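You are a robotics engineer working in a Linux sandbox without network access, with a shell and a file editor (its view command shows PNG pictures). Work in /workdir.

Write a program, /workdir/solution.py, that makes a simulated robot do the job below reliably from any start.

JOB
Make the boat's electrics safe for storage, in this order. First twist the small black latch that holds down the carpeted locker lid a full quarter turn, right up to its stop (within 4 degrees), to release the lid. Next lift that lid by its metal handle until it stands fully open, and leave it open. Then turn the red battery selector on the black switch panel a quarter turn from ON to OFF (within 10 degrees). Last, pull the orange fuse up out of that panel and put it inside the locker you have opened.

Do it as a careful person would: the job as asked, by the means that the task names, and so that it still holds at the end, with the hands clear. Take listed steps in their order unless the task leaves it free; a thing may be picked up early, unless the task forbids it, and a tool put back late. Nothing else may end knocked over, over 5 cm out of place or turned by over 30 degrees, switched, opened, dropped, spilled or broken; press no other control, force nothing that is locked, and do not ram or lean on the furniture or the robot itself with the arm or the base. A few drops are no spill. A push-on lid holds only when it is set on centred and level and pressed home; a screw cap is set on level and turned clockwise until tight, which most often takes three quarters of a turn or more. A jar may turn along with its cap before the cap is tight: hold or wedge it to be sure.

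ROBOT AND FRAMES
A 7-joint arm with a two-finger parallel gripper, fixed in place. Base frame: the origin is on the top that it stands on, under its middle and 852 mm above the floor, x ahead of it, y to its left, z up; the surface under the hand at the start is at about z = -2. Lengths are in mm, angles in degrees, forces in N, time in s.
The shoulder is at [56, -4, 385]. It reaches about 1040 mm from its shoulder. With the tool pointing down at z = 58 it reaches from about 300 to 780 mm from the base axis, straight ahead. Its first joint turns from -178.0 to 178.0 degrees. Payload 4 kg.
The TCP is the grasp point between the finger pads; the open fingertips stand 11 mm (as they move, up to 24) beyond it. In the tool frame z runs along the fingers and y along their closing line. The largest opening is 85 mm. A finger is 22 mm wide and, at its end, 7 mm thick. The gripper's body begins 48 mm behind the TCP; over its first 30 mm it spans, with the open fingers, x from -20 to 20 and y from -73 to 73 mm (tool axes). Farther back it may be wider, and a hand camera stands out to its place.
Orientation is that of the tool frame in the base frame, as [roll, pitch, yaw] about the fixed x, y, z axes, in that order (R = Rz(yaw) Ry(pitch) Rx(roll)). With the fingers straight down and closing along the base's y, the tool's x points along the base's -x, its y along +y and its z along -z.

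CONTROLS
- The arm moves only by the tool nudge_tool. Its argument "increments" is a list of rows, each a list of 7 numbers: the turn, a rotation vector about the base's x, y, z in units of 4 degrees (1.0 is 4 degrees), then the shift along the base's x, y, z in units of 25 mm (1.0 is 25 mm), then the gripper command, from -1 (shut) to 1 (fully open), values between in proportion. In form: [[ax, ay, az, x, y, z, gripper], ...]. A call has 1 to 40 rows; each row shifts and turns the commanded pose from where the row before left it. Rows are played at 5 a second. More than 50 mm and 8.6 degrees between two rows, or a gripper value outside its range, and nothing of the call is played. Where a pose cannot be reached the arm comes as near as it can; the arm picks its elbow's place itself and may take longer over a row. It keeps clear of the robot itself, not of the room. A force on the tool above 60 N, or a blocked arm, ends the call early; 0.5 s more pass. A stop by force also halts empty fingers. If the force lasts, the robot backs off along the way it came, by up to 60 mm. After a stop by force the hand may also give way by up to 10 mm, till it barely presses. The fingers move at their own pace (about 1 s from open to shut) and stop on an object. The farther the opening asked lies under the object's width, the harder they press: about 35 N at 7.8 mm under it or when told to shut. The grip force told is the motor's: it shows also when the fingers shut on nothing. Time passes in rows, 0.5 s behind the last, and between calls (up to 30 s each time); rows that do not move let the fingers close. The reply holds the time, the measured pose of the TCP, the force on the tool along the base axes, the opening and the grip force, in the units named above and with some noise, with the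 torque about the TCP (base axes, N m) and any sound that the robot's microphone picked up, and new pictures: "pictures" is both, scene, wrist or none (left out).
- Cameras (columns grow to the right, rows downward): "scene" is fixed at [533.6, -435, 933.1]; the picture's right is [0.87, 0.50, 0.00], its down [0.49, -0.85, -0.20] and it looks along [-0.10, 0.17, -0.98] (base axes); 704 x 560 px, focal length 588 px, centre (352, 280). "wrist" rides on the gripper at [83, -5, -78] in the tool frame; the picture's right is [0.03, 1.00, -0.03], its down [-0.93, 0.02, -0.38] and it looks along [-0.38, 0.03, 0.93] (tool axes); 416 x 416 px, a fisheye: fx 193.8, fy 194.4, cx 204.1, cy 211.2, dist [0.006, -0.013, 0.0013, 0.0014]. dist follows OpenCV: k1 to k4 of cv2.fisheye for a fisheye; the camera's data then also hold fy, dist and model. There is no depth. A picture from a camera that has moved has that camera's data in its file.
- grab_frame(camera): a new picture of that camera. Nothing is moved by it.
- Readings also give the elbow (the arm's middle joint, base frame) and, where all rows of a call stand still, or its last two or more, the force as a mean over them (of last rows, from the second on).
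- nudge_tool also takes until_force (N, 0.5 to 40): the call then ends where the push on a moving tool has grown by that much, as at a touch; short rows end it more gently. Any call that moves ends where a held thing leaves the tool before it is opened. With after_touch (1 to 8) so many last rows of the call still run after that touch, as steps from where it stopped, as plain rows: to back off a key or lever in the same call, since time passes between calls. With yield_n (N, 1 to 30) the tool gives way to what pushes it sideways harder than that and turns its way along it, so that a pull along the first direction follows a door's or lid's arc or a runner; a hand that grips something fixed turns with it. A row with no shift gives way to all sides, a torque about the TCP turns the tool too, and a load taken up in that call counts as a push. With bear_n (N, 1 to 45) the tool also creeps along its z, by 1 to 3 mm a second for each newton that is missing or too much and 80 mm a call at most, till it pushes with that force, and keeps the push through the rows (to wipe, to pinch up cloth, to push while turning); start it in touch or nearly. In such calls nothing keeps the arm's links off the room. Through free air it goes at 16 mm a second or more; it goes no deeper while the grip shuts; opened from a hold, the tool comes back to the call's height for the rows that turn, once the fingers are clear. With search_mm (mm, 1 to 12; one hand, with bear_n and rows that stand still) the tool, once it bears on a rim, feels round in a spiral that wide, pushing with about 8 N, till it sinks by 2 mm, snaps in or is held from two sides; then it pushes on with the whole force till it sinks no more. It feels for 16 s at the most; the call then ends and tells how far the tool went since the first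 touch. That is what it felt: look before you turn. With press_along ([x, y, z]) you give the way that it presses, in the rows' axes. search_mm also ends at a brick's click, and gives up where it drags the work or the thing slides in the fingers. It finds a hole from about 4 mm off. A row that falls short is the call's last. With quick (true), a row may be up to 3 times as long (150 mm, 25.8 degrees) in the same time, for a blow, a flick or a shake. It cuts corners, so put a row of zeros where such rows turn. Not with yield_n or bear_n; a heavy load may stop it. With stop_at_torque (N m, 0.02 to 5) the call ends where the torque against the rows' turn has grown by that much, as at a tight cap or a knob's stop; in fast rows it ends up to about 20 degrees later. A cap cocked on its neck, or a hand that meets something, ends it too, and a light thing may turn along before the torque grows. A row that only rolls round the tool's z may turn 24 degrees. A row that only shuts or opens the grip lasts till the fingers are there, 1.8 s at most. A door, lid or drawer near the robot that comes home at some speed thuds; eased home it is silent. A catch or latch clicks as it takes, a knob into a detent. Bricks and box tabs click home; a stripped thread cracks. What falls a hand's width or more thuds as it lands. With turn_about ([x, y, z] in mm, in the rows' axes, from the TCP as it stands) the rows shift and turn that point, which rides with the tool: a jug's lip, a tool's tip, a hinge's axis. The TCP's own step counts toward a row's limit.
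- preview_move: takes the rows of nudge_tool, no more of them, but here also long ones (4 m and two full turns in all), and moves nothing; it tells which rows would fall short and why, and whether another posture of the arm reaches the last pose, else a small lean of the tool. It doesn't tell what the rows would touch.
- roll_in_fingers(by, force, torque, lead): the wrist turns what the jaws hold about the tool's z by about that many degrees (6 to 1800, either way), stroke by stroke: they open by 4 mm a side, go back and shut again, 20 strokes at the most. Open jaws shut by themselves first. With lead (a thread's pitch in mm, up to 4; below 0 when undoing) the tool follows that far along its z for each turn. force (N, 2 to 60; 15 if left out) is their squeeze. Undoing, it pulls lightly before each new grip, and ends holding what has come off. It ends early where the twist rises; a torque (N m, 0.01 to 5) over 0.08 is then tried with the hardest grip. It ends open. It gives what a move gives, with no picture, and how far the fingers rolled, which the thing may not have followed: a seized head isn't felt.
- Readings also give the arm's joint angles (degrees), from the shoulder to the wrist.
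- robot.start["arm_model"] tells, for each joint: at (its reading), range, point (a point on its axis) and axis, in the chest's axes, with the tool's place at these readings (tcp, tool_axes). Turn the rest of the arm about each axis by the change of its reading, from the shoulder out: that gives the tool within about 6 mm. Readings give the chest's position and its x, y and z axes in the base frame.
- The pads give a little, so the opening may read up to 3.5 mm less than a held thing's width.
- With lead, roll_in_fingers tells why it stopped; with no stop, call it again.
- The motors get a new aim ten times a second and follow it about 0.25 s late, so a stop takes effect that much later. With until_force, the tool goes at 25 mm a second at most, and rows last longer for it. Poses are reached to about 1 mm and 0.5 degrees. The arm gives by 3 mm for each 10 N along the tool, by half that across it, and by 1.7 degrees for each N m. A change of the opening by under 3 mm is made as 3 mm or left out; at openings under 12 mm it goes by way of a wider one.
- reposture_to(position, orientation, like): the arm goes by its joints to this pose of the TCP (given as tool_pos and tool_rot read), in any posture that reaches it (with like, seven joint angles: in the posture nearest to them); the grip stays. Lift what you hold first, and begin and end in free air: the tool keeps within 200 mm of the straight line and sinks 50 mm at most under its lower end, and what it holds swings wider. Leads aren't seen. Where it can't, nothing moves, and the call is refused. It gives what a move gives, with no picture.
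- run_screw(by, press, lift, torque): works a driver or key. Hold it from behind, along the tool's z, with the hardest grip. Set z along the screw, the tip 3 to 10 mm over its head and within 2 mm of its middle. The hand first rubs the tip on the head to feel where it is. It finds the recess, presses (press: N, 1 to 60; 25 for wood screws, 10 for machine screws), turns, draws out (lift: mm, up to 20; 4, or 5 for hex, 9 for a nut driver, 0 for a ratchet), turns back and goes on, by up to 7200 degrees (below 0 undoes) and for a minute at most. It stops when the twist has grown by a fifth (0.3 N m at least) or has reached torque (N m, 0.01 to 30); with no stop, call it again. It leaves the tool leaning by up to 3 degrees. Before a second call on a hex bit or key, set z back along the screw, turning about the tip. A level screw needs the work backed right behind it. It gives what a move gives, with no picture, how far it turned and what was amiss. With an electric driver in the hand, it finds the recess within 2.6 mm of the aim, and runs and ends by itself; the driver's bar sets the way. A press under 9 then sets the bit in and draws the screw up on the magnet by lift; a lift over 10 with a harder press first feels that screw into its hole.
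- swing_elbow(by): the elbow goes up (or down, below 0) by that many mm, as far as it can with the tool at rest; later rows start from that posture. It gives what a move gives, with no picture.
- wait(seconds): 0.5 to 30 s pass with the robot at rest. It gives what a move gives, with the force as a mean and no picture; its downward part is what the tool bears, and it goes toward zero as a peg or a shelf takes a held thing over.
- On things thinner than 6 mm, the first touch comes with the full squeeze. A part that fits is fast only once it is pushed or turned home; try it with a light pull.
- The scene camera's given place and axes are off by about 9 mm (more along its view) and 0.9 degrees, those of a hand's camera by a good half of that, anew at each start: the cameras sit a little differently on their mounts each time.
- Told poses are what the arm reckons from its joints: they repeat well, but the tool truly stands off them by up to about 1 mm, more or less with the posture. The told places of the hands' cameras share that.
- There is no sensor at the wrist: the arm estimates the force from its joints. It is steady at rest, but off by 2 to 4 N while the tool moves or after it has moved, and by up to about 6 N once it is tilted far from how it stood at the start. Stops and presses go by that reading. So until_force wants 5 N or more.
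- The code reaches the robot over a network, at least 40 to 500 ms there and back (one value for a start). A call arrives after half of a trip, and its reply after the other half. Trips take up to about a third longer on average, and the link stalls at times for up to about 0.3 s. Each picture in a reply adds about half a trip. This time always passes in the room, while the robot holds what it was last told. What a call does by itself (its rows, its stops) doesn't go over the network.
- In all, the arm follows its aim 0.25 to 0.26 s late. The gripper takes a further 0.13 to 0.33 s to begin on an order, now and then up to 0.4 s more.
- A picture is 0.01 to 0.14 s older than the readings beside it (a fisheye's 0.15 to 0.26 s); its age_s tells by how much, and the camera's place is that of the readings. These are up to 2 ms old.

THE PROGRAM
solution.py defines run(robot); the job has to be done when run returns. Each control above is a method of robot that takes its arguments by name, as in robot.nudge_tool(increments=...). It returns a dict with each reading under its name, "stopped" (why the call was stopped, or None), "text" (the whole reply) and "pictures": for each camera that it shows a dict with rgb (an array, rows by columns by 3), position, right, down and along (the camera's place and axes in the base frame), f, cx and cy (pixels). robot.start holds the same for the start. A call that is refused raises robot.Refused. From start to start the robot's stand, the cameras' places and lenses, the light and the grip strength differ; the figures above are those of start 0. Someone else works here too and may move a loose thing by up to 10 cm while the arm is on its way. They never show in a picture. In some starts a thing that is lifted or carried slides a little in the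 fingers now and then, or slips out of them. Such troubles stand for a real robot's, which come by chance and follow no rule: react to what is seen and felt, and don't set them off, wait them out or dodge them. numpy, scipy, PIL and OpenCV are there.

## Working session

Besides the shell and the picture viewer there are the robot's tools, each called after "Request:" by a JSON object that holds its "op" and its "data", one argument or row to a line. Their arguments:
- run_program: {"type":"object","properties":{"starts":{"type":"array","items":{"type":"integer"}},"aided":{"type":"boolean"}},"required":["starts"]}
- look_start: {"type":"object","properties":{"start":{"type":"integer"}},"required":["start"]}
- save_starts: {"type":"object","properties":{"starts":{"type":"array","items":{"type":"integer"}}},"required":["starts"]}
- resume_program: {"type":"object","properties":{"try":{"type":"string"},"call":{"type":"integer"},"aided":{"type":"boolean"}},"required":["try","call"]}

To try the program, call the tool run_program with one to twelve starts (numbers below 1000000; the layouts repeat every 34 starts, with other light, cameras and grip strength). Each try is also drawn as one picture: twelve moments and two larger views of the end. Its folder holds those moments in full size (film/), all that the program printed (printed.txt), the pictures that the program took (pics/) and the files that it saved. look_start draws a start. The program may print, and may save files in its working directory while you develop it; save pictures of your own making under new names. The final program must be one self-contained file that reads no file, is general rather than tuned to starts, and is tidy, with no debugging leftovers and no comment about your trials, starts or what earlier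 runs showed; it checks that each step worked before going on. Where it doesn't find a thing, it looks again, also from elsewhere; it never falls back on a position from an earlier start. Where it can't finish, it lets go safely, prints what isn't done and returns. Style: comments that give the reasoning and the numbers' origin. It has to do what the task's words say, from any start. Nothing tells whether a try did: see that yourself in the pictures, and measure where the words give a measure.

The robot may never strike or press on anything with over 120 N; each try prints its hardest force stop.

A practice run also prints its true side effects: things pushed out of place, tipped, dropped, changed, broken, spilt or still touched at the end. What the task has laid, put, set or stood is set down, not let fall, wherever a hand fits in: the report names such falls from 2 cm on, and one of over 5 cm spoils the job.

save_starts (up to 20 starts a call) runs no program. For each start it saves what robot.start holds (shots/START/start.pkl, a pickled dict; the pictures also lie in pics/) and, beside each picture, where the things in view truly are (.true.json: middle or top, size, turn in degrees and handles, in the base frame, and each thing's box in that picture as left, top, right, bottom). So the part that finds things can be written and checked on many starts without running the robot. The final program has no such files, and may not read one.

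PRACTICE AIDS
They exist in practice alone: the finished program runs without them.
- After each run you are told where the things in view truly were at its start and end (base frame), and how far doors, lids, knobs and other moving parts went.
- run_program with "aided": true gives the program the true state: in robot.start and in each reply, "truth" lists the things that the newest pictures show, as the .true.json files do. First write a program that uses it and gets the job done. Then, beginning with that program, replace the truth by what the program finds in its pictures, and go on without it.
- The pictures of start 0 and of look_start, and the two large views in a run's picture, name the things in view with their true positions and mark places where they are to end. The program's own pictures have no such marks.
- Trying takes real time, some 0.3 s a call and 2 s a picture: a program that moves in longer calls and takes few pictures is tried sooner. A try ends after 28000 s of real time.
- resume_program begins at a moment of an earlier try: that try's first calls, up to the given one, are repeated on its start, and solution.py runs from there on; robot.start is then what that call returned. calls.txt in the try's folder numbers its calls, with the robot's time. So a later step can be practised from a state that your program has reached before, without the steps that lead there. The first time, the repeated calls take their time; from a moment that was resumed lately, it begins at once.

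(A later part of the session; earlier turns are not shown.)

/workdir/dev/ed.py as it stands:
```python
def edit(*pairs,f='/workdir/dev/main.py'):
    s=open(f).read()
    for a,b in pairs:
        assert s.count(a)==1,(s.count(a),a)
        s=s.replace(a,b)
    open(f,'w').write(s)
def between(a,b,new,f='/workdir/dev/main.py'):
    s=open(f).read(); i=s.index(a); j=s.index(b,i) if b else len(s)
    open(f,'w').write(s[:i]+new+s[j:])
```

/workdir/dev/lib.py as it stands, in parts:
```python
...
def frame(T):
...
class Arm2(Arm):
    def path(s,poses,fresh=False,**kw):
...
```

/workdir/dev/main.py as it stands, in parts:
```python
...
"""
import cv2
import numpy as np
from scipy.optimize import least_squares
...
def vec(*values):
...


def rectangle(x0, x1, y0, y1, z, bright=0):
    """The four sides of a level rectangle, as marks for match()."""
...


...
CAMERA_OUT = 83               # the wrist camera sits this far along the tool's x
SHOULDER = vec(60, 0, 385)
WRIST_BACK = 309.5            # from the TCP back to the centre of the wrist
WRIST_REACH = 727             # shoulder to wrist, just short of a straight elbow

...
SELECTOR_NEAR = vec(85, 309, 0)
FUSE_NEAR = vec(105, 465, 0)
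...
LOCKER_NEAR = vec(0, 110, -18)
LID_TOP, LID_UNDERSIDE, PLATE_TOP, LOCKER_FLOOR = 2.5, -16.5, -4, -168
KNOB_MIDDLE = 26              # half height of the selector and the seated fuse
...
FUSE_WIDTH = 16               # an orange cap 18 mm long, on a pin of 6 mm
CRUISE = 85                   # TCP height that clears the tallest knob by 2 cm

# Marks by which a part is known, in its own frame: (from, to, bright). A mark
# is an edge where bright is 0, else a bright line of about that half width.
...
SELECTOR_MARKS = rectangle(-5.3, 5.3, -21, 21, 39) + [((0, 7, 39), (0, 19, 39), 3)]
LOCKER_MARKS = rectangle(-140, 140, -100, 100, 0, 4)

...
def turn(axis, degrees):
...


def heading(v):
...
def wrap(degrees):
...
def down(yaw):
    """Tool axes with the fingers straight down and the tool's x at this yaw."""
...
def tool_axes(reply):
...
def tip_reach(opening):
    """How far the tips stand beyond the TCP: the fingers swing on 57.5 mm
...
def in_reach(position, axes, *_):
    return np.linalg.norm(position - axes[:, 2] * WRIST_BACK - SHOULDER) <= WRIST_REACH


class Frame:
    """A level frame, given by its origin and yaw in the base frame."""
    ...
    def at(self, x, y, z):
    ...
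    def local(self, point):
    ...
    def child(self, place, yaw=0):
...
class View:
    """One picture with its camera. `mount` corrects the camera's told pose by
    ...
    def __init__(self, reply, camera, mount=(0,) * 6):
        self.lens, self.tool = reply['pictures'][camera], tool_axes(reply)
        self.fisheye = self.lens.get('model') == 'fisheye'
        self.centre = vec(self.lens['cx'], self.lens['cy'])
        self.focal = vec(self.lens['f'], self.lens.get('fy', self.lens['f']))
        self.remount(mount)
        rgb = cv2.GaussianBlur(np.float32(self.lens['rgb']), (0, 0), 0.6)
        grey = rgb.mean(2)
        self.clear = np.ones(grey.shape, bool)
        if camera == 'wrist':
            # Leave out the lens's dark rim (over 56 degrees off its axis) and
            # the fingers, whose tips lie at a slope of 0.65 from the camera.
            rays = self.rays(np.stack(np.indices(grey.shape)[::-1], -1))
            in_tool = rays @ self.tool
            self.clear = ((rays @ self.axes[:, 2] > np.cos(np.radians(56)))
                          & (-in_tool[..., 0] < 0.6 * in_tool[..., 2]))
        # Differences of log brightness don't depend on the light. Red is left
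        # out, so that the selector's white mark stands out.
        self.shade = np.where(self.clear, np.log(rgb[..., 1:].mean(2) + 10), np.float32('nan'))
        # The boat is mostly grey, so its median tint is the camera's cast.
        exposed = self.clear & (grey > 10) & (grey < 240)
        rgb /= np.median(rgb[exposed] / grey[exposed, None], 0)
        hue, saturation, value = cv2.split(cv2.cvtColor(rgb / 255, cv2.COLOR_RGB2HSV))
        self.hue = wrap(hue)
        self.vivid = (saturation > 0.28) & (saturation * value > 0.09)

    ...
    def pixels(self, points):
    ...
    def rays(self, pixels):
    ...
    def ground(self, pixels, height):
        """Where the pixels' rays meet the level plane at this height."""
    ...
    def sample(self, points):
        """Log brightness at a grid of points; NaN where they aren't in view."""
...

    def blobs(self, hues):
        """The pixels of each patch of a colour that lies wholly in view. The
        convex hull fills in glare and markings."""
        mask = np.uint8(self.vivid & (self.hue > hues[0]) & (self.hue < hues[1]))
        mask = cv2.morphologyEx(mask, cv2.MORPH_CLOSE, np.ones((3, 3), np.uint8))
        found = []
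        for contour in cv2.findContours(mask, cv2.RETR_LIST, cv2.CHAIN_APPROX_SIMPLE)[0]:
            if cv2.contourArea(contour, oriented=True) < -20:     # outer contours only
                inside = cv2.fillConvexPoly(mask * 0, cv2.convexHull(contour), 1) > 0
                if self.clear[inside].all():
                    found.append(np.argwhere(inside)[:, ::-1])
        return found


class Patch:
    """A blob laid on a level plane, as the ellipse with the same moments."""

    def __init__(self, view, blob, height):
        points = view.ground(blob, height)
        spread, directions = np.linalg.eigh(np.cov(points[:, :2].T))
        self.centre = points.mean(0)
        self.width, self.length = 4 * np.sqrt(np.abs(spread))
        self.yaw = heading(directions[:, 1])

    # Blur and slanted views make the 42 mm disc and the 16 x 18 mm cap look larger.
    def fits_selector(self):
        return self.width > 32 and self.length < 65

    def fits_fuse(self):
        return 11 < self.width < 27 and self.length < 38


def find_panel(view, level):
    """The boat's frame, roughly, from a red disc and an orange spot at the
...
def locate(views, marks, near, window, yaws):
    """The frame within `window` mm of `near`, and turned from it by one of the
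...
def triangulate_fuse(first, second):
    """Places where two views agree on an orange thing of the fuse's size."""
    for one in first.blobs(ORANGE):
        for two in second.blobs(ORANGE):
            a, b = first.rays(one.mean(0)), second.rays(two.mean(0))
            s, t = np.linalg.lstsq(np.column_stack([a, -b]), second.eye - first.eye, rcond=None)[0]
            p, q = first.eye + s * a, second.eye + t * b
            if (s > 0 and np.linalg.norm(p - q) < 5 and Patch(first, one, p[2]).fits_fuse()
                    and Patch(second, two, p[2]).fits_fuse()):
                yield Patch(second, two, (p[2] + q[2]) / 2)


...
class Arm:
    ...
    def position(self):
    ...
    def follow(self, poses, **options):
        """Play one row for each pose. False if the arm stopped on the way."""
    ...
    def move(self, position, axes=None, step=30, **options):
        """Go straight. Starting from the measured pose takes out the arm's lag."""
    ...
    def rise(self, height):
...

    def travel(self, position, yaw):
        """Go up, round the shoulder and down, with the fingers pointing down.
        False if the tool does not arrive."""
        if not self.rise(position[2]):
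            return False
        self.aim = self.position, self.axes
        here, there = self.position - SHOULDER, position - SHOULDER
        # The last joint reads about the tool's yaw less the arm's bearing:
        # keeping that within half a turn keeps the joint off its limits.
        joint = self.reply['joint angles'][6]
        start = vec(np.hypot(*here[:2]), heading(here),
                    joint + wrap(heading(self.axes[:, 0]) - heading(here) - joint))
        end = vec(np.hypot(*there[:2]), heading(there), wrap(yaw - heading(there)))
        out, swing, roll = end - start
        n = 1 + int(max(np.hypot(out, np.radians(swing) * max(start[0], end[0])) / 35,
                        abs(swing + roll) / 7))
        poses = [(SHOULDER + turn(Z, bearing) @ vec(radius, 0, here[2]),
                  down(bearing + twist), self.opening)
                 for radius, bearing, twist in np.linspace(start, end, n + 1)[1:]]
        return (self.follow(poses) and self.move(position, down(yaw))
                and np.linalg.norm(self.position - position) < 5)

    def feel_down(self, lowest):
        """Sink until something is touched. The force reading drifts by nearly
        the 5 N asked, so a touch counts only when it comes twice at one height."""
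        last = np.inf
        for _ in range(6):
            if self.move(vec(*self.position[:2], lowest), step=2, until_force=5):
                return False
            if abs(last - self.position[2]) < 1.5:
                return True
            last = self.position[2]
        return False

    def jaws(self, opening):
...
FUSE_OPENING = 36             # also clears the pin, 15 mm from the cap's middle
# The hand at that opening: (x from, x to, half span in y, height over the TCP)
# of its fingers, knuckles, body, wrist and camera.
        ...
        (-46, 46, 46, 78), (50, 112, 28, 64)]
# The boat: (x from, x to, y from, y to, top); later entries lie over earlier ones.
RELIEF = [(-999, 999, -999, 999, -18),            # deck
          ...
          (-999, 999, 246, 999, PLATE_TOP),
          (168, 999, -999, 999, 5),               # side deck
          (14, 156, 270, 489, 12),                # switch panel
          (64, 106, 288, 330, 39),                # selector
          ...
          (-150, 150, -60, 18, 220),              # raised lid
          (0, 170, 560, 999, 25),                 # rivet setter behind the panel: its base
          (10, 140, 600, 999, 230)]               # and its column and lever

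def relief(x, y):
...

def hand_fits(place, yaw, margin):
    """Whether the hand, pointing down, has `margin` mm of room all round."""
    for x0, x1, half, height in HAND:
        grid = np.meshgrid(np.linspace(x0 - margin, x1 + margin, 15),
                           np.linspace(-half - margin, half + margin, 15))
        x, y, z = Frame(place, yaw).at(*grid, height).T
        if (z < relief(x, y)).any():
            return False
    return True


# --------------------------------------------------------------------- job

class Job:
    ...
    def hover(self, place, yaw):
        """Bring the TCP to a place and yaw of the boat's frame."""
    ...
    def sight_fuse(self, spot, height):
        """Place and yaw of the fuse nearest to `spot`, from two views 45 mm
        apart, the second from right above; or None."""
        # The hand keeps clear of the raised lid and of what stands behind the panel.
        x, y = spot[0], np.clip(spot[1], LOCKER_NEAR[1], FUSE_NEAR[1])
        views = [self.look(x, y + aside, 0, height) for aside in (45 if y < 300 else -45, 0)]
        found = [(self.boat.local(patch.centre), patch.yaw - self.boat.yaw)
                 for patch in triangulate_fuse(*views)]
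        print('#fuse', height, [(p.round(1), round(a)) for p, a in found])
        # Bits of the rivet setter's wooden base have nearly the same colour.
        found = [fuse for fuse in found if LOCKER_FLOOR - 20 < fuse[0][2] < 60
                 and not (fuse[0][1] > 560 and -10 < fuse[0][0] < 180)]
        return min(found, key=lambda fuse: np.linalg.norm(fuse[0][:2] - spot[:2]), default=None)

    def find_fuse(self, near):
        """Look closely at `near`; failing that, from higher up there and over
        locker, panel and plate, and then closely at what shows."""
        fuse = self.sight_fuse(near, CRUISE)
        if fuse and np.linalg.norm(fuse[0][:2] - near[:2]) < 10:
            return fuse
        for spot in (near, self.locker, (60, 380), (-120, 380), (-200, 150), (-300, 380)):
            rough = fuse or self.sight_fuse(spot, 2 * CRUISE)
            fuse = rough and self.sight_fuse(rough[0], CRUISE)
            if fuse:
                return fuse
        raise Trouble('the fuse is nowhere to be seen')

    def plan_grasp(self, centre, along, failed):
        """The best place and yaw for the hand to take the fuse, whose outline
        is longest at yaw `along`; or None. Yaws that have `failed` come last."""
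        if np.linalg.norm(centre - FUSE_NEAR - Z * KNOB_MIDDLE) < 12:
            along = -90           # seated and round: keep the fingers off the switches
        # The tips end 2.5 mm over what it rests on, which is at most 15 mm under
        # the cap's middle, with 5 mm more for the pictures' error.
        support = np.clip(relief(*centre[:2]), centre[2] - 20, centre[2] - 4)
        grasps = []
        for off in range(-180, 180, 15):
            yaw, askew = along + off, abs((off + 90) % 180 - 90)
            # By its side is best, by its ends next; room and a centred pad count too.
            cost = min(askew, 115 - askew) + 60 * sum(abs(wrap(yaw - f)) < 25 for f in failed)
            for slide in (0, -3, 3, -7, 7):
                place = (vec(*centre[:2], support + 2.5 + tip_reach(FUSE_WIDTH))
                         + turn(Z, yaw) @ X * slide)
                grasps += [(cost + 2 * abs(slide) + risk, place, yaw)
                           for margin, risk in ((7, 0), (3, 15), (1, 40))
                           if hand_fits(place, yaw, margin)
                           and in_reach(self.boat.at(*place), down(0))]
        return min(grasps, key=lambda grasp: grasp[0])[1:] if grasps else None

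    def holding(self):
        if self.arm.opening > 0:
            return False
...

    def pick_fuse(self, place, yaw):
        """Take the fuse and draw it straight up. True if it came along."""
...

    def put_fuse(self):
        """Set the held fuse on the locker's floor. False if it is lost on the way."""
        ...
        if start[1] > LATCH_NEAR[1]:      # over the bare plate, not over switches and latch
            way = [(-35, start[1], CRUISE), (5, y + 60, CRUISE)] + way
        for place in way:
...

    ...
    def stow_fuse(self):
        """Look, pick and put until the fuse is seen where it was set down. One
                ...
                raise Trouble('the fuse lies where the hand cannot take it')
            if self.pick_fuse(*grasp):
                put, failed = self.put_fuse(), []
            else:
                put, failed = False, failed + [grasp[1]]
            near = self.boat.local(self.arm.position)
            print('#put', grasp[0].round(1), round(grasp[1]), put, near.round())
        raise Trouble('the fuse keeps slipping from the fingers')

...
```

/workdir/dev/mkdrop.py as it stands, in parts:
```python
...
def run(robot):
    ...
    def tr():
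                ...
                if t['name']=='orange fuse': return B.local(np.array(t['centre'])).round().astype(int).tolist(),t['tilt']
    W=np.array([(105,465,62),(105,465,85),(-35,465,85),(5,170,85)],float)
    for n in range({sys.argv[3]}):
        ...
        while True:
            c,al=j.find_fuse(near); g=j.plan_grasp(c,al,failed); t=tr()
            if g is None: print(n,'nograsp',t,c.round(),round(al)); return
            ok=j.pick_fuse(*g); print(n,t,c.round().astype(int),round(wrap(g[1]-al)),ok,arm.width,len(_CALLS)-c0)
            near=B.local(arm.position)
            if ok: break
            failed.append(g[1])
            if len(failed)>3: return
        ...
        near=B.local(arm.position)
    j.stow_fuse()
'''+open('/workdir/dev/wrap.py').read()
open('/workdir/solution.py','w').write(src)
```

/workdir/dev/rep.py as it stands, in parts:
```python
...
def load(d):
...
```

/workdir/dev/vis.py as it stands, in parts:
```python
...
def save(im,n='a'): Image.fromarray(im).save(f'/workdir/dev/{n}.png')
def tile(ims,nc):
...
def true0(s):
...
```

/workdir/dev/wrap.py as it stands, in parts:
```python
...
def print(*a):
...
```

```bash
cd /workdir; python - <<'E'
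import sys; sys.path.insert(0,'dev')
from ed import *
edit(("WRIST_REACH = 727             # shoulder to wrist, just short of a straight elbow",
"WRIST_RANGE = 250, 727        # shoulder to wrist, elbow nearly folded to nearly straight\nFOOT_RADIUS = 120             # of the robot's own foot"),
("    return np.linalg.norm(position - axes[:, 2] * WRIST_BACK - SHOULDER) <= WRIST_REACH",
"    stretch = np.linalg.norm(position - axes[:, 2] * WRIST_BACK - SHOULDER)\n    return WRIST_RANGE[0] <= stretch <= WRIST_RANGE[1]"),
("CRUISE = 85                   # TCP height that clears the tallest knob by 2 cm\n","CRUISE = 85                   # TCP height that clears the tallest knob by 2 cm\nCARRY = 65                    # TCP height at which the fuse clears the panel by 2 cm\n"),
("""            way = [(-35, start[1], CRUISE), (5, y + 60, CRUISE)] + way""","""            way = [(-20, start[1] - 20, start[2]), (5, y + 60, CARRY)] + way"""),
("(near, self.locker, (60, 380), (-120, 380), (-200, 150), (-300, 380))","(near, self.locker, (-130, 420), (80, 380), (-230, 170), (-260, 420))"),
("""        x, y = spot[0], np.clip(spot[1], LOCKER_NEAR[1], FUSE_NEAR[1])
""","""        nearest = np.clip(spot[:2], (-260, LOCKER_NEAR[1]), (180, FUSE_NEAR[1]))
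        for x, y in np.linspace(nearest, (0, 300), 12):
            if in_reach(self.boat.at(x - CAMERA_OUT, y, height), down(0)):
                break
"""),
("failed + [grasp[1]]","failed + [grasp.yaw]"),("if self.pick_fuse(*grasp):","if self.pick_fuse(grasp):"),
("print('#put', grasp[0].round(1), round(grasp[1]), put, near.round())","print('#put', grasp.place.round(1), round(grasp.yaw), put, near.round())"))
between("# The hand at that opening","# The boat: (x from",'''# The hand at that opening, as faces across the tool's z: (x from, x to, half
# span in y, z) of its tips, knuckles, body, camera, wrist and forearm.
HAND = [(-11, 11, 31, 23), (-20, 20, 50, -15), (-20, 20, 68, -45),
        (50, 112, 28, -64), (-46, 46, 46, -78), (-46, 112, 46, -130), (-55, 55, 55, -200)]
''')
between("def hand_fits(","# --------------------------------------------------------------------- job",'''class Grasp:
    """A pose of the hand, in the boat's frame, with its pads round `centre`."""

    def __init__(self, centre, support, yaw, pitch, slide):
        self.yaw, self.axes = yaw, down(yaw) @ turn(Y, pitch)
        across, _, fingers = self.axes.T
        # The lower corner of the 22 mm wide tips ends 2.5 mm over the support.
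        tips = support + 2.5 + 11 * abs(across[2])
        middle = centre + down(yaw)[:, 0] * slide
        self.place = middle + fingers * ((tips - centre[2]) / fingers[2] - tip_reach(FUSE_WIDTH))
        self.above = vec(*self.place[:2], CRUISE)
        # From here, upright, the hand tilts into place about its wrist.
        self.upright = self.above - fingers * (1, 1, 0) * WRIST_BACK

    def possible(self, boat, margin):
        """Whether the arm reaches it, with `margin` mm of room round the hand."""
        hand = np.vstack([np.stack(np.meshgrid(np.linspace(x0 - margin, x1 + margin, 12),
                                               np.linspace(-half - margin, half + margin, 12),
                                               z), -1) for x0, x1, half, z in HAND]).reshape(-1, 3)
        for place, axes in ((self.place, self.axes), (self.upright, down(self.yaw))):
            x, y, z = (place + hand @ axes.T).T
            if (not in_reach(boat.at(*place), boat.axes @ axes) or (z < relief(x, y)).any()
                    or np.linalg.norm(boat.at(x, y, z)[:, :2], axis=1).min() < FOOT_RADIUS):
                return False
        return True


def plan_grasp(boat, centre, along, failed):
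    """The best grasp of the fuse, whose outline is longest at yaw `along`; or
    None. Yaws like those that have `failed` come last."""
    if np.linalg.norm(centre - FUSE_NEAR - Z * KNOB_MIDDLE) < 8:
        along = -90               # seated and round: keep the fingers off the switches
    # The cap's middle is 8 mm (lying) to 15 mm (standing) over what it rests on,
    # give or take the pictures' error, which grows to 8 mm in the locker's depth.
    support = np.clip(relief(*centre[:2]), centre[2] - 23, centre[2])

    def cost(option):
        """By its side is best, by its ends next; then upright, centred and roomy."""
        off, pitch, slide, margin = option
        askew = abs((off + 90) % 180 - 90)
        return (min(askew, 115 - askew) + abs(pitch) + 2 * abs(slide) + 45 / margin
                + 60 * sum(abs(wrap(along + off - yaw)) < 25 for yaw in failed))

    options = product(range(0, 360, 15), (0, -15, 15, -30, 30), (0, -3, 3, -7, 7), (7, 3, 1))
    for off, pitch, slide, margin in sorted(options, key=cost):
        grasp = Grasp(centre, support, along + off, pitch, slide)
        if grasp.possible(boat, margin):
            return grasp
    return None


''')
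between("    def plan_grasp(self","    def holding(","")
between("    def pick_fuse(","    def put_fuse(",'''    def pick_fuse(self, grasp):
        """Take the fuse and draw it straight up. True if it came along."""
        arm, boat = self.arm, self.boat
        target, axes = boat.at(*grasp.place), boat.axes @ grasp.axes
        arm.jaws(FUSE_OPENING)
        self.hover(grasp.upright, grasp.yaw)
        if arm.move(boat.at(*grasp.above), axes) and arm.move(target + Z * 30, axes, until_force=12):
            if not arm.move(target, axes, step=3, until_force=8):
                arm.move(arm.position + Z * 3)    # the tips come forward as they shut
            while arm.position[2] < target[2] + 7:    # any higher, the pads would miss it
                arm.jaws(0)
                # Up on the socket, a grip 3 mm too wide has caught its fixed collar.
                on_collar = grasp.place[2] > 42 and arm.width > FUSE_WIDTH + 1.8
                if not on_collar and (arm.move(arm.position + Z * 25, step=3) or not self.holding()):
                    break
                arm.jaws(FUSE_OPENING)
                arm.move(arm.position + Z * 3)
        arm.rise(boat.origin[2] + CARRY)
        arm.move(vec(*boat.at(*grasp.upright)[:2], arm.position[2]), down(boat.yaw + grasp.yaw))
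        return self.holding()

''')
edit(("import cv2\n","from itertools import product\n\nimport cv2\n"))
edit(("g=j.plan_grasp(c,al,failed)","g=plan_grasp(B,c,al,failed)"),("j.pick_fuse(*g)","j.pick_fuse(g)"),("round(wrap(g[1]-al))","round(wrap(g.yaw-al)),round(g.axes[2,0],2)"),("failed.append(g[1])","failed.append(g.yaw)"),
("(105,465,85),(-35,465,85),(5,170,85)","(105,465,73),(-20,445,73),(5,170,73)"),("    j.stow_fuse()\n","    j.stow_fuse()\n"),f='dev/mkdrop.py')
E
python -c "
import sys,time; sys.path.insert(0,'dev')
from main import *
from rep import load
B=load('runs/014_start3')['B']
for c,al in(((105,465,29),13),((-6,471,4),45),((6,400,4),90),((-20,238,-10),0),((0,238,-10),0),((-45,26,-160),0),((-45,194,-160),0),((-124,110,-160),90),((124,110,-160),90),((-156,534,4),10),((105,446,20),0),((105,497,4),0)):
    t=time.time(); g=plan_grasp(B,vec(*c),al,[]); print(c,al,g and (g.place.round(),g.yaw,g.axes[2,0].round(2)),round(time.time()-t,2))
"; python dev/mkdrop.py 014_start3 1 16 "[.15,.45,.4]"
```

```text
(105, 465, 29) 13 (array([105., 465.,  48.]), -90, np.float64(0.0)) 0.0
(-6, 471, 4) 45 (array([ -9., 470.,  23.]), 195, np.float64(0.0)) 0.09
(6, 400, 4) 90 (array([ -1., 400.,  23.]), 180, np.float64(0.0)) 0.11
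(-20, 238, -10) 0 None 0.71
(0, 238, -10) 0 (array([ -0., 226.,  11.]), 90, np.float64(0.5)) 0.17
(-45, 26, -160) 0 None 0.59
(-45, 194, -160) 0 None 0.68
(-124, 110, -160) 90 (array([-105.,  110., -139.]), 360, np.float64(-0.5)) 0.3
(124, 110, -160) 90 (array([ 105.,  110., -139.]), 180, np.float64(-0.5)) 0.27
(-156, 534, 4) 10 (array([-155.,  528.,   25.]), 100, np.float64(0.26)) 0.05
(105, 446, 20) 0 (array([105., 441.,  41.]), 90, np.float64(0.5)) 0.29
(105, 497, 4) 0 (array([105., 504.,  23.]), 270, np.float64(0.0)) 0.12
resume at 79
```

Request:
{"op": "resume_program", "data": {
  "try": "014_start3",
  "call": 79,
  "aided": true
}}

```text
start 3: the program ran to its end; ended at 228 s after 67 calls; force stops 0; side effects: orange fuse was let fall 5 cm into its place; picture: runs/016_start3/film.png
truly, at the start (base frame, mm): locker latch middle [455.0, -285.0, 9.0], turned to 0.0 degrees (shut 0.0, open 90.0); deck locker lid middle [590.0, -312.0, -9.0], turned to -0.0 degrees (shut 0.0, open 100.0); battery switch middle [516.0, -109.0, 20.0], turned to 90.0 degrees (shut 0.0, open 90.0); orange fuse middle [424.0, 18.0, 24.0], turned 133.0 degrees; locker lamp switch middle [486.0, -39.0, 27.0], turned to -0.0 degrees (shut 0.0, open 36.0); stern lamp switch middle [455.0, -7.0, 27.0], turned to -0.0 degrees (shut 0.0, open 36.0); rivet setter lever middle [208.0, 126.0, 165.0], turned to -0.0 degrees (shut 0.0, open 45.0)
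truly, at the end (base frame, mm): locker latch middle [456.0, -273.0, 9.0], turned to 90.0 degrees (shut 0.0, open 90.0); deck locker lid middle [675.0, -402.0, 108.0], turned to 100.0 degrees (shut 0.0, open 100.0); battery switch middle [516.0, -109.0, 20.0], turned to -0.0 degrees (shut 0.0, open 90.0); orange fuse middle [517.0, 7.0, 2.0], turned 70.0 degrees; lidded deck locker top [591.0, -313.0, -170.0], turned 133.0 degrees; locker lamp switch middle [486.0, -39.0, 27.0], turned to -0.0 degrees (shut 0.0, open 36.0); stern lamp switch middle [455.0, -7.0, 27.0], turned to -0.0 degrees (shut 0.0, open 36.0); mandrel tray middle [253.0, 172.0, 22.0], turned 133.0 degrees; rivet setter lever middle [208.0, 126.0, 165.0], turned to -0.0 degrees (shut 0.0, open 45.0); marker pen middle [114.0, 137.0, 3.0], turned 134.0 degrees
truly, parts that move: locker latch turns from 0 (shut) to 90 (open) degrees: 0 at the start, 0 to 90 on the way, 90 at the end; deck locker lid turns from 0 (shut) to 100 (open) degrees: -0 at the start, -0 to 100 on the way, 100 at the end; battery switch turns from 0 (shut) to 90 (open) degrees: 90 at the start, -0 to 90 on the way, -0 at the end; locker lamp switch turns from 0 (shut) to 36 (open) degrees: -0 at the start, -0 to -0 on the way, -0 at the end; stern lamp switch turns from 0 (shut) to 36 (open) degrees: -0 at the start, -0 to -0 on the way, -0 at the end; rivet setter lever turns from 0 (shut) to 45 (open) degrees: -0 at the start, -0 to -0 on the way, -0 at the end
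0 ([105, 464, 27], 0) [106 464  31] 97 0.0 True 16.0 16
1 ([-20, 446, 5], 90) [-23 446   4] 0 0.0 True 16.0 24
2 nograsp ([165, 392, 5], 90) [167. 390.   7.] -216
```

```bash
cd /workdir; cat > dev/t11.py <<'E'
import sys; sys.path.insert(0,'dev')
from rep import *; from main import *; import vis; from t4 import og
R=load('runs/016_start3'); B=R['B']; P=[r for n,_,r in R['calls'] if r['pictures']]
V=[View(r,'wrist',R['mount']) for r in P[-2:]]
A,U=np.meshgrid(np.arange(195,225.,.7),np.arange(340,400.,.7)); sc=[]
for z in range(-30,30,2):
    m=[v.sample(B.at(A,U,z)) for v in V]; m=[np.nan_to_num(x-cv2.GaussianBlur(x,(0,0),3)) for x in m]; sc.append((round(np.corrcoef(m[0].ravel(),m[1].ravel())[0,1],2),z))
print(sorted(sc)[-2:])
S=View(pickle.load(open('shots/3/start.pkl','rb')),'scene'); f=find_panel(S,B.origin[2])
vis.save(vis.tile([og(V[1],B,(130,220),(340,440),0,.25,[(i,j) for i in range(140,220,10) for j in (350,430)]),og(S,f,(-600,420),(-120,880),-4,2,[(i,j) for i in range(-500,420,100) for j in range(-100,880,100)])],2))
E
python dev/t11.py
```

```text
[(np.float64(0.92), 8), (np.float64(0.94), 6)]
```

View /workdir/dev/a.png

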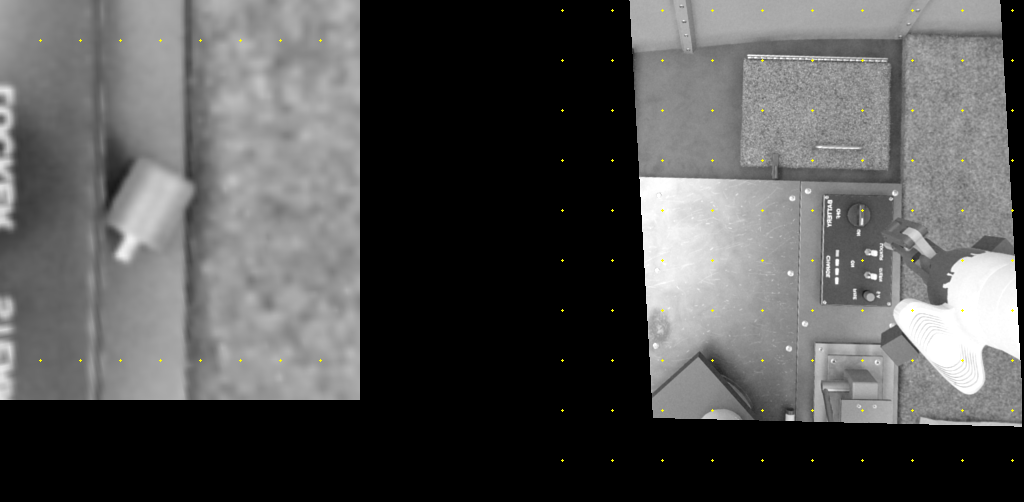

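```bash
cd /workdir; python - <<'E'
import sys; sys.path.insert(0,'dev')
from ed import *
edit(("(168, 999, -999, 999, 5),               # side deck","(177, 999, -999, 999, 6),               # side deck"),
("(14, 156, 270, 489, 12)","(15, 155, 270, 489, 12)"),
("LOCKER_MARKS =","FUSE_MARKS = rectangle(-9, 9, -8, 8, 0) + [((10, 0, 0), (15, 0, 0), 4)]      # lying\nLOCKER_MARKS ="),
("""        spread, directions = np.linalg.eigh(np.cov(points[:, :2].T))
        self.centre = points.mean(0)
        self.width, self.length = 4 * np.sqrt(np.abs(spread))
        self.yaw = heading(directions[:, 1])
""","""        self.centre = points.mean(0)
        self.width, self.length = 4 * np.sqrt(np.abs(np.linalg.eigvalsh(np.cov(points[:, :2].T))))
"""),
("yield Patch(second, two, (p[2] + q[2]) / 2)","yield q"),
("""        off, pitch, slide, margin = option
        askew = abs((off + 90) % 180 - 90)
        return (min(askew, 115 - askew) + abs(pitch) + 2 * abs(slide) + 45 / margin
""","""        off, pitch, slide, higher, margin = option
        askew = abs((off + 90) % 180 - 90)
        # Tips above its axis slide off its round side, but still hold its flat ends.
        hold = 115 - askew if higher > 5 else min(askew, 115 - askew)
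        return (hold + abs(pitch) + 2 * abs(slide) + 5 * higher + 45 / margin
"""),
("""    options = product(range(0, 360, 15), (0, -15, 15, -30, 30), (0, -3, 3, -7, 7), (7, 3, 1))
    for off, pitch, slide, margin in sorted(options, key=cost):
        grasp = Grasp(centre, support, along + off, pitch, slide)
""","""    options = product(range(0, 360, 15), (0, -15, 15, -30, 30), (0, -3, 3, -7, 7),
                      (0, 4, 8.5), (7, 3, 1))
    for off, pitch, slide, higher, margin in sorted(options, key=cost):
        grasp = Grasp(centre, support + higher, along + off, pitch, slide)
"""))
between("        found = [(self.boat.local(patch.centre)","    def find_fuse(",'''        # Bits of the rivet setter's wooden base have nearly the same colour.
        found = [p for p in map(self.boat.local, triangulate_fuse(*views))
                 if LOCKER_FLOOR - 20 < p[2] < 60 and not (p[1] > 560 and -10 < p[0] < 180)]
        print('#fuse', height, [p.round(1) for p in found])
        if not found:
            return None
        centre = min(found, key=lambda p: np.linalg.norm(p[:2] - spot[:2]))
        outline, _ = locate(views, FUSE_MARKS, self.boat.child(centre), 2, np.arange(0, 360, 10))
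        return centre, outline.yaw - self.boat.yaw

''')
edit(("whose outline is longest at yaw `along`; or\n    None.","whose axis, if it lies, is at yaw `along`; or\n    None."))
E
python dev/mkdrop.py 014_start3 1 16 "[.15,.45,.4]"
```

```text
resume at 79
```

Request:
{"op": "resume_program", "data": {
  "try": "014_start3",
  "call": 79,
  "aided": true
}}

```text
start 3: the program ran to its end; ended at 396 s after 194 calls; force stops 0; side effects: fuse holder/cap was dropped, not set down; orange fuse was let fall 5 cm into its place; picture: runs/017_start3/film.png
truly, at the start (base frame, mm): locker latch middle [455.0, -285.0, 9.0], turned to 0.0 degrees (shut 0.0, open 90.0); deck locker lid middle [590.0, -312.0, -9.0], turned to -0.0 degrees (shut 0.0, open 100.0); battery switch middle [516.0, -109.0, 20.0], turned to 90.0 degrees (shut 0.0, open 90.0); orange fuse middle [424.0, 18.0, 24.0], turned 133.0 degrees; locker lamp switch middle [486.0, -39.0, 27.0], turned to -0.0 degrees (shut 0.0, open 36.0); stern lamp switch middle [455.0, -7.0, 27.0], turned to -0.0 degrees (shut 0.0, open 36.0); rivet setter lever middle [208.0, 126.0, 165.0], turned to -0.0 degrees (shut 0.0, open 45.0)
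truly, at the end (base frame, mm): locker latch middle [456.0, -273.0, 9.0], turned to 90.0 degrees (shut 0.0, open 90.0); deck locker lid middle [675.0, -402.0, 108.0], turned to 100.0 degrees (shut 0.0, open 100.0); battery switch middle [516.0, -109.0, 20.0], turned to -0.0 degrees (shut 0.0, open 90.0); orange fuse middle [363.0, 74.0, 2.0], turned -173.0 degrees; lidded deck locker top [591.0, -313.0, -170.0], turned 133.0 degrees; port hinge leaf middle [-135.0, -293.0, -18.0], turned to -0.0 degrees (shut 0.0, open 170.0)
truly, parts that move: locker latch turns from 0 (shut) to 90 (open) degrees: 0 at the start, 0 to 90 on the way, 90 at the end; deck locker lid turns from 0 (shut) to 100 (open) degrees: -0 at the start, -0 to 100 on the way, 100 at the end; battery switch turns from 0 (shut) to 90 (open) degrees: 90 at the start, -0 to 90 on the way, -0 at the end; locker lamp switch turns from 0 (shut) to 36 (open) degrees: -0 at the start, -0 to -0 on the way, -0 at the end; stern lamp switch turns from 0 (shut) to 36 (open) degrees: -0 at the start, -0 to -0 on the way, -0 at the end; rivet setter lever turns from 0 (shut) to 45 (open) degrees: -0 at the start, -0 to -0 on the way, -0 at the end; port hinge leaf turns from 0 (shut) to 170 (open) degrees: -0 at the start, -0 to -0 on the way, -0 at the end
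0 ([105, 464, 27], 0) [106 464  31] -178 0.0 True 16.0 16
1 ([2, 441, 5], 90) [  2 438   6] 90 0.0 True 23.9 31
2 ([105, 473, 55], 91) [ 75 504   4] 135 0.0 True 15.6 24
3 ([68, 465, 21], 90) [ 69 463  22] 15 0.0 True 15.6 30
4 ([16, 379, 25], 180) [ 17 380  24] 0 0.0 True 15.6 30
Traceback (most recent call last):
  File "solution.py", line 978, in run
    try: _run(_Rec(robot))
         ~~~~^^^^^^^^^^^^^
  File "solution.py", line 947, in run
    c,al=j.find_fuse(near); g=plan_grasp(B,c,al,failed); t=tr()
         ~~~~~~~~~~~^^^^^^
  File "solution.py", line 833, in find_fuse
    raise Trouble('the fuse is nowhere to be seen')
<run_path>.Trouble: the fuse is nowhere to be seen
```

```bash
cd /workdir; cat > dev/t12.py <<'E'
import sys; sys.path.insert(0,'dev')
from rep import *; from main import *; import vis
R=load('runs/'+sys.argv[1]); B=R['B']; P=[r for n,_,r in R['calls'] if r['pictures']]
c=np.array(eval(sys.argv[2]),float); print(B.local(c)); ims=[]
for r in P[-14:]:
    v=View(r,'wrist',R['mount']); x,y=v.pixels(c).round().astype(int)
    if not(30<x<386 and 30<y<386) or not v.clear[y,x]: continue
    rgb=r['pictures']['wrist']['rgb'][y-30:y+30,x-30:x+30]; s=cv2.cvtColor(rgb,cv2.COLOR_RGB2HSV)[...,1]
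    ims+=[cv2.resize(np.vstack([rgb,np.dstack([s]*3)]),None,fx=3,fy=3,interpolation=cv2.INTER_CUBIC)]; print(B.local(v.eye).round(),(s[30,10:44:2]/2.55).astype(int))
vis.save(vis.tile(ims[:5],5))
E
python dev/t12.py 017_start3 "363,74,2"
```

```text
[ 99.3 546.8   4.5]
[ 52. 452. 156.] [28 45 60 58 69 44 43 40 38 40 40 42 49 63 80 85 88]
[ 53. 406. 241.] [32 28 29 29 36 63 65 38 37 34 35 40 56 81 76 34  9]
[ 52. 452. 241.] [30 28 30 27 58 44 51 36 40 37 36 38 45 55 76 62 20]
[ 75. 330. 242.] [ 5 28 31 29 27 27 55 38 28 32 39 51 69 74 57 16  9]
[ 76. 375. 241.] [32 30 25 29 26 59 59 29 30 34 40 54 67 77 57 20  8]
```

View /workdir/dev/a.png

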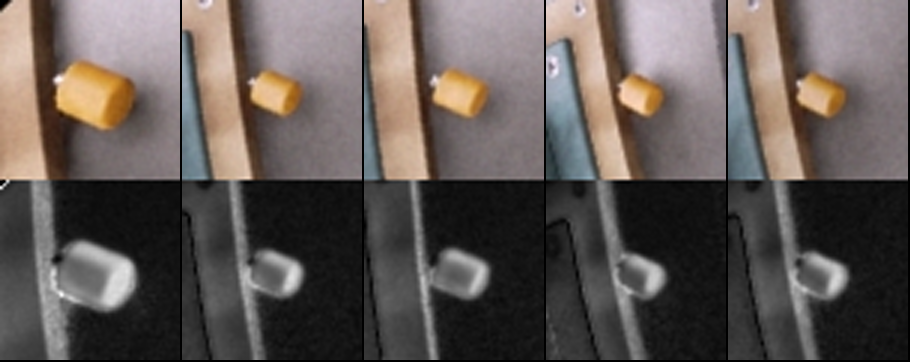

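```bash
cd /workdir; python - <<'E'
import sys; sys.path.insert(0,'dev')
from ed import *
edit(("self.vivid = (saturation > 0.28) & (saturation * value > 0.09)","self.chroma = saturation * value * (saturation > 0.25)"),
("(0, 170, 560, 999, 25)","(0, 170, 562, 999, 18)"),("(10, 140, 600, 999, 230)]               # and its column and lever","(40, 125, 605, 999, 230)]               # and its column"))
between("    def blobs(self","class Patch:",'''    def blobs(self, hues):
        """The pixels of each patch of a colour that lies wholly in view. The
        convex hull fills in glare and markings. Rising thresholds part a vivid
        thing from a duller one that it touches."""
        found, taken = [], np.full(self.hue.shape, np.inf)
        for least in (0.09, 0.16, 0.22, 0.28, 0.34, 0.42):
            mask = np.uint8((self.chroma > least) & (self.hue > hues[0]) & (self.hue < hues[1]))
            mask = cv2.morphologyEx(mask, cv2.MORPH_CLOSE, np.ones((3, 3), np.uint8))
            for contour in cv2.findContours(mask, cv2.RETR_LIST, cv2.CHAIN_APPROX_SIMPLE)[0]:
                if cv2.contourArea(contour, oriented=True) > -15:     # a hole or a speck
                    continue
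                inside = cv2.fillConvexPoly(mask * 0, cv2.convexHull(contour), 1) > 0
                # Not just the core of a patch that a lower threshold gave.
                if self.clear[inside].all() and inside.sum() < taken[inside].min() / 4:
                    taken[inside] = inside.sum()
                    found.append(np.argwhere(inside)[:, ::-1])
        return found


''')
E
python - <<'E'
import sys,time; sys.path.insert(0,'dev')
from rep import *; from main import *; import vis
R=load('runs/017_start3'); B=R['B']; P=[r for n,_,r in R['calls'] if r['pictures']]
for i in range(len(P)-14,len(P),2):
    t=time.time(); V=[View(r,'wrist',R['mount']) for r in P[i:i+2]]; print(B.local(V[1].eye).round(),[B.local(p) for p in triangulate_fuse(*V)],round(time.time()-t,2))
for d in glob.glob('shots/*'):
    s=int(d[6:]); st=pickle.load(open(d+'/start.pkl','rb')); o,a,u=lib.frame(vis.true0(s)); T=Frame(o,heading(a))
    for c in('scene','wrist'):
        f=find_panel(View(st,c),0)
        if (f is None and c=='scene') or f and np.linalg.norm(T.local(f.at(*SELECTOR_NEAR))-SELECTOR_NEAR)>45: print('bad',s,c)
E
python dev/mkdrop.py 014_start3 1 16 "[.15,.45,.4]"
```

```text
[ 52. 452. 156.] [array([ 38.1, 573.1,  12.2])] 0.08
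[ 52. 452. 241.] [array([ 93.7, 568.3,  16.4]), array([ 96.8, 543.7,   8. ])] 0.09
[ -5. 105. 242.] [] 0.06
[-135.  414.  241.] [] 0.06
[ 76. 375. 241.] [array([ 99.3, 556.9, -11.2])] 0.07
[-235.  165.  241.] [] 0.06
[-265.  414.  240.] [] 0.07
resume at 79
```

Request:
{"op": "resume_program", "data": {
  "try": "014_start3",
  "call": 79,
  "aided": true
}}

```text
start 3: the program ran to its end; ended at 551 s after 306 calls; force stops 0; side effects: none; picture: runs/018_start3/film.png
truly, at the start (base frame, mm): locker latch middle [455.0, -285.0, 9.0], turned to 0.0 degrees (shut 0.0, open 90.0); deck locker lid middle [590.0, -312.0, -9.0], turned to -0.0 degrees (shut 0.0, open 100.0); battery switch middle [516.0, -109.0, 20.0], turned to 90.0 degrees (shut 0.0, open 90.0); orange fuse middle [424.0, 18.0, 24.0], turned 133.0 degrees; locker lamp switch middle [486.0, -39.0, 27.0], turned to -0.0 degrees (shut 0.0, open 36.0); stern lamp switch middle [455.0, -7.0, 27.0], turned to -0.0 degrees (shut 0.0, open 36.0); rivet setter lever middle [208.0, 126.0, 165.0], turned to -0.0 degrees (shut 0.0, open 45.0)
truly, at the end (base frame, mm): locker latch middle [456.0, -273.0, 9.0], turned to 90.0 degrees (shut 0.0, open 90.0); deck locker lid middle [675.0, -402.0, 108.0], turned to 100.0 degrees (shut 0.0, open 100.0); battery switch middle [516.0, -109.0, 20.0], turned to -0.0 degrees (shut 0.0, open 90.0); orange fuse middle [472.0, -48.0, 18.0], turned 165.0 degrees; lidded deck locker top [591.0, -313.0, -170.0], turned 133.0 degrees; locker lamp switch middle [486.0, -39.0, 27.0], turned to -0.0 degrees (shut 0.0, open 36.0); stern lamp switch middle [455.0, -7.0, 27.0], turned to -0.0 degrees (shut 0.0, open 36.0); rivet setter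 lever middle [208.0, 126.0, 165.0], turned to -0.0 degrees (shut 0.0, open 45.0); mandrel tray middle [253.0, 172.0, 22.0], turned 133.0 degrees
truly, parts that move: locker latch turns from 0 (shut) to 90 (open) degrees: 0 at the start, 0 to 90 on the way, 90 at the end; deck locker lid turns from 0 (shut) to 100 (open) degrees: -0 at the start, -0 to 100 on the way, 100 at the end; battery switch turns from 0 (shut) to 90 (open) degrees: 90 at the start, -0 to 90 on the way, -0 at the end; locker lamp switch turns from 0 (shut) to 36 (open) degrees: -0 at the start, -0 to -0 on the way, -0 at the end; stern lamp switch turns from 0 (shut) to 36 (open) degrees: -0 at the start, -0 to -0 on the way, -0 at the end; rivet setter lever turns from 0 (shut) to 45 (open) degrees: -0 at the start, -0 to -0 on the way, -0 at the end; port hinge leaf turns from 0 (shut) to 170 (open) degrees: -0 at the start, -0 to -0 on the way, -0 at the end
0 ([105, 464, 27], 0) [106 464  31] -178 0.0 True 16.0 16
1 ([7, 450, 9], 0) [  7 450  11] 0 0.26 True 15.6 31
2 ([115, 533, 5], 90) [115 530   7] -180 0.0 True 15.6 24
3 ([-3, 552, 5], 90) [ -5 554   4] 90 0.5 True 18.1 24
4 ([-19, 347, 5], 90) [-19 349   6] 0 0.0 True 16.0 24
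5 ([132, 460, 21], 90) [131 463  22] 105 0.0 True 25.3 30
6 ([-43, 422, 5], 90) [-44 424   6] 0 0.0 True 15.6 24
7 ([72, 441, 21], 90) [ 75 440  21] 0 -0.26 True 15.6 48
8 ([60, 404, 21], 90) [ 62 406  21] 0 0.0 True 16.0 23
9 ([93, 381, 21], 90) [ 92 380  21] 165 -0.5 False 0.0 25
_fuse(near); g=plan_grasp(B,c,al,failed); t=tr()
         ~~~~~~~~~~~^^^^^^
  File "solution.py", line 830, in find_fuse
    fuse = self.sight_fuse(near, CRUISE)
  File "solution.py", line 816, in sight_fuse
    views = [self.look(x, y + aside, 0, height) for aside in (45 if y < 300 else -45, 0)]
             ~~~~~~~~~^^^^^^^^^^^^^^^^^^^^^^^^^
  File "solution.py", line 601, in look
    self.hover(vec(x, y, height) - turn(Z, yaw) @ X * CAMERA_OUT, yaw)
    ~~~~~~~~~~^^^^^^^^^^^^^^^^^^^^^^^^^^^^^^^^^^^^^^^^^^^^^^^^^^^^^^^^
  File "solution.py", line 597, in hover
    raise Trouble(f"the arm did not get there ({self.arm.reply['stopped']})")
<run_path>.Trouble: the arm did not get there (None)
```

```bash
cd /workdir; cat > dev/tail.py <<'E'
import sys; sys.path.insert(0,'dev')
from rep import *; from main import *
R=load('runs/'+sys.argv[1]); B=R['B']
for n,k,r in R['calls'][-int(sys.argv[2]):]:
    p=np.array(r['tool_pos']); A=tool_axes(r); print(len(k['increments']),B.local(p).round(),round(wrap(heading(A[:,0])-B.yaw)),round(np.linalg.norm(p-A[:,2]*309.5-SHOULDER)),np.round(r['joint angles']).astype(int),np.round(r['elbow']),[l[:150] for l in r['text'].split('\n') if 'row' in l])
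E
python dev/tail.py 018_start3 12; python -c "
import pickle;print(str(pickle.load(open('/workdir/shots/3/start.pkl','rb'))['arm_model'])[:900])"
```

```text
6 [ 71. 379.  85.] -178 341 [-74  79 -69 126 -83 -37  -7] [ 161. -400.  468.] []
1 [ 72. 379.  75.] -178 344 [-74  80 -68 125 -82 -36  -7] [ 163. -401.  460.] []
10 [ 72. 379.  45.] -177 349 [-74  84 -65 124 -76 -36  -8] [ 168. -404.  431.] []
1 [ 71. 379.  47.] -177 348 [-74  84 -65 124 -76 -36  -8] [ 167. -404.  433.] []
9 [ 71. 379.  53.] -177 347 [-74  83 -65 125 -77 -36  -8] [ 167. -403.  440.] ['stopped in row 3: the held thing left the tool; the commanded pose is now the measured one']
1 [ 71. 379.  53.] -177 347 [-74  83 -65 125 -77 -36  -8] [ 167. -403.  440.] []
1 [ 71. 380.  65.] -177 344 [-74  81 -66 125 -79 -36  -8] [ 166. -401.  455.] []
6 [-83. 372.  65.] -178 339 [-71  67 -61 126 -93 -53  -2] [ 175. -368.  554.] []
1 [-83. 372.  65.] -178 340 [-71  67 -61 126 -93 -53  -2] [ 176. -368.  554.] []
1 [-83. 372.  85.] -178 339 [-72  64 -62 126 -98 -54   0] [ 167. -361.  573.] []
26 [-157.  331.   85.] -17 369 [-90  92 -90 120 -89 -91 176] [  52. -421.  379.] ['out of reach, approached as far as the arm can: row 24 (row 24: joint 7 at its end (1 is at the shoulder); short by 1.0 mm and 3.0 degrees)']
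3 [-158.  332.   85.] -17 368 [-89  92 -91 121 -88 -92 175] [  55. -421.  374.] ['out of reach, approached as far as the arm can: row 1 (row 1: joint 7 at its end (1 is at the shoulder); short by 4.0 mm and 5.0 degrees)']
{'at': [26.69, 18.6, 53.94, 93.25, -15.42, 75.96, -150.38], 'range': [[-175.0, 175.0], [-126.0, 126.0], [-175.0, 175.0], [2.0, 145.0], [-175.0, 175.0], [-117.0, 117.0], [-175.0, 175.0]], 'point': [[60.0, 0.0, -128.3], [62.4, -4.8, 0.0], [125.2, 19.6, 199.4], [187.9, 55.3, 397.2], [366.5, -39.0, 345.3], [456.0, -89.6, 319.7], [456.3, -89.5, 152.3]], 'axis': [[0.0, 0.0, 1.0], [-0.4491, 0.8935, 0.0], [-0.285, -0.1432, -0.9478], [0.4201, 0.8701, -0.2578], [-0.844, 0.479, 0.2412], [0.4937, 0.8696, 0.0003], [-0.0014, 0.0005, 1.0]], 'slides': [False, False, False, False, False, False, False], 'tcp': [456.5, -89.6, 10.2], 'tool_axes': [[-1.0, -0.0007, -0.0014], [-0.0007, 1.0, -0.0005], [0.0014, -0.0005, -1.0]]}
```

```bash
cd /workdir; python - <<'E'
import sys; sys.path.insert(0,'dev')
from ed import *
edit(("self.chroma = saturation * value * (saturation > 0.25)","self.vivid = (saturation > 0.25) & (saturation * value > 0.09)"))
between("    def blobs(self","class Patch:",'''    def blobs(self, hues):
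        """The pixels of each patch of a colour that lies wholly in view. The
        convex hull fills in glare and markings."""
        mask = np.uint8(self.vivid & (self.hue > hues[0]) & (self.hue < hues[1]))
        mask = cv2.morphologyEx(mask, cv2.MORPH_CLOSE, np.ones((3, 3), np.uint8))
        found = []
        for contour in cv2.findContours(mask, cv2.RETR_LIST, cv2.CHAIN_APPROX_SIMPLE)[0]:
            if cv2.contourArea(contour, oriented=True) < -15:     # neither hole nor speck
                inside = cv2.fillConvexPoly(mask * 0, cv2.convexHull(contour), 1) > 0
                if self.clear[inside].all():
                    found.append(self.grid[inside])
        return found


''')
edit(("""        self.clear = np.ones(grey.shape, bool)
""","""        self.grid = np.stack(np.indices(grey.shape)[::-1], -1)
        self.clear = np.ones(grey.shape, bool)
"""),("self.rays(np.stack(np.indices(grey.shape)[::-1], -1))","self.rays(self.grid)"))
between("        # Bits of the rivet setter","        print('#fuse'",'''        for view in views:        # the rivet setter's wooden base is nearly as orange
            under = self.boat.local(view.ground(view.grid, self.boat.origin[2] + PLATE_TOP))
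            view.vivid[(under[..., 1] > 558) & (np.abs(under[..., 0] - 100) < 115)] = False
        found = [p for p in map(self.boat.local, triangulate_fuse(*views))
                 if LOCKER_FLOOR - 20 < p[2] < 60]
''')
between("    def travel(self","    def feel_down(",'''    def swing(self, position, yaw):
        """Go up, round the shoulder and down, with the fingers pointing down.
        False if the tool does not arrive."""
        if not self.rise(position[2]):
            return False
        self.aim = self.position, self.axes
        here, there = self.position - SHOULDER, position - SHOULDER
        start = vec(np.hypot(*here[:2]), heading(here), heading(self.axes[:, 0]))
        out, sweep = np.hypot(*there[:2]) - start[0], heading(there) - start[1]
        # The last joint makes up the rest of the turn, the way that ends in its range.
        joint = self.reply['joint angles'][6]
        spin = sweep + wrap(joint + yaw - start[2] - sweep) - joint
        n = 1 + int(max(np.hypot(out, np.radians(sweep) * (start[0] + max(out, 0))) / 35,
                        abs(spin) / 7))
        poses = [(SHOULDER + turn(Z, bearing) @ vec(radius, 0, here[2]), down(facing), self.opening)
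                 for radius, bearing, facing
                 in np.linspace(start, start + (out, sweep, spin), n + 1)[1:]]
        return (self.follow(poses) and self.move(position, down(yaw))
                and np.linalg.norm(self.position - position) < 5
                and abs(wrap(heading(self.axes[:, 0]) - yaw)) < 3)

    def travel(self, position, yaw):
        """swing(), and if that falls short without a stop, as at a joint's limit,
        once more from an elbow-up posture. That is taken 300 mm up, clear of the
        raised lid even if the tool sags by the 50 mm that it may."""
        if self.swing(position, yaw):
            return True
        if self.reply['stopped'] or not self.rise(300):
            return False
        self.reply = self.robot.reposture_to(
            position=[*position[:2].tolist(), 300], orientation=[180, 0, float(wrap(yaw))],
            like=[float(heading(position - SHOULDER)), 30, 0, 100, 0, 50, 0])
        return self.swing(position, yaw)

''')
E
python - <<'E'
import sys; sys.path.insert(0,'dev')
from rep import *; from main import *
J=[];O=[]
for d in glob.glob('shots/*'):
    st=pickle.load(open(d+'/start.pkl','rb')); J.append(st['joint angles']+[st['elbow'][2],wrap(st['joint angles'][6]-heading(tool_axes(st)[:,0])+heading(st['tool_pos']-SHOULDER))])
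print(np.min(J,0),np.max(J,0))
J=[]
for d in glob.glob('runs/01[34]*'):
    J+=[r['joint angles']+[r['elbow'][2]] for _,_,r in load(d)['calls'][2:]]
print(np.min(J,0),np.max(J,0))
E
python dev/mkdrop.py 014_start1 2 14 "[.1,.4,.5]"
```

```text
[ -69.5   15.   -97.8   71.4  -23.2   57.7 -155.3  672.   -48.6] [ 96.1  47.9  53.9 105.3  47.5  94.4 146.2 792.   20.5]
[ -78.7   29.9  -58.     6.4  -53.1  -64.9 -176.1  372.9] [101.4  91.8  53.7 145.2 105.2  90.8  95.9 750.2]
resume at 79
```

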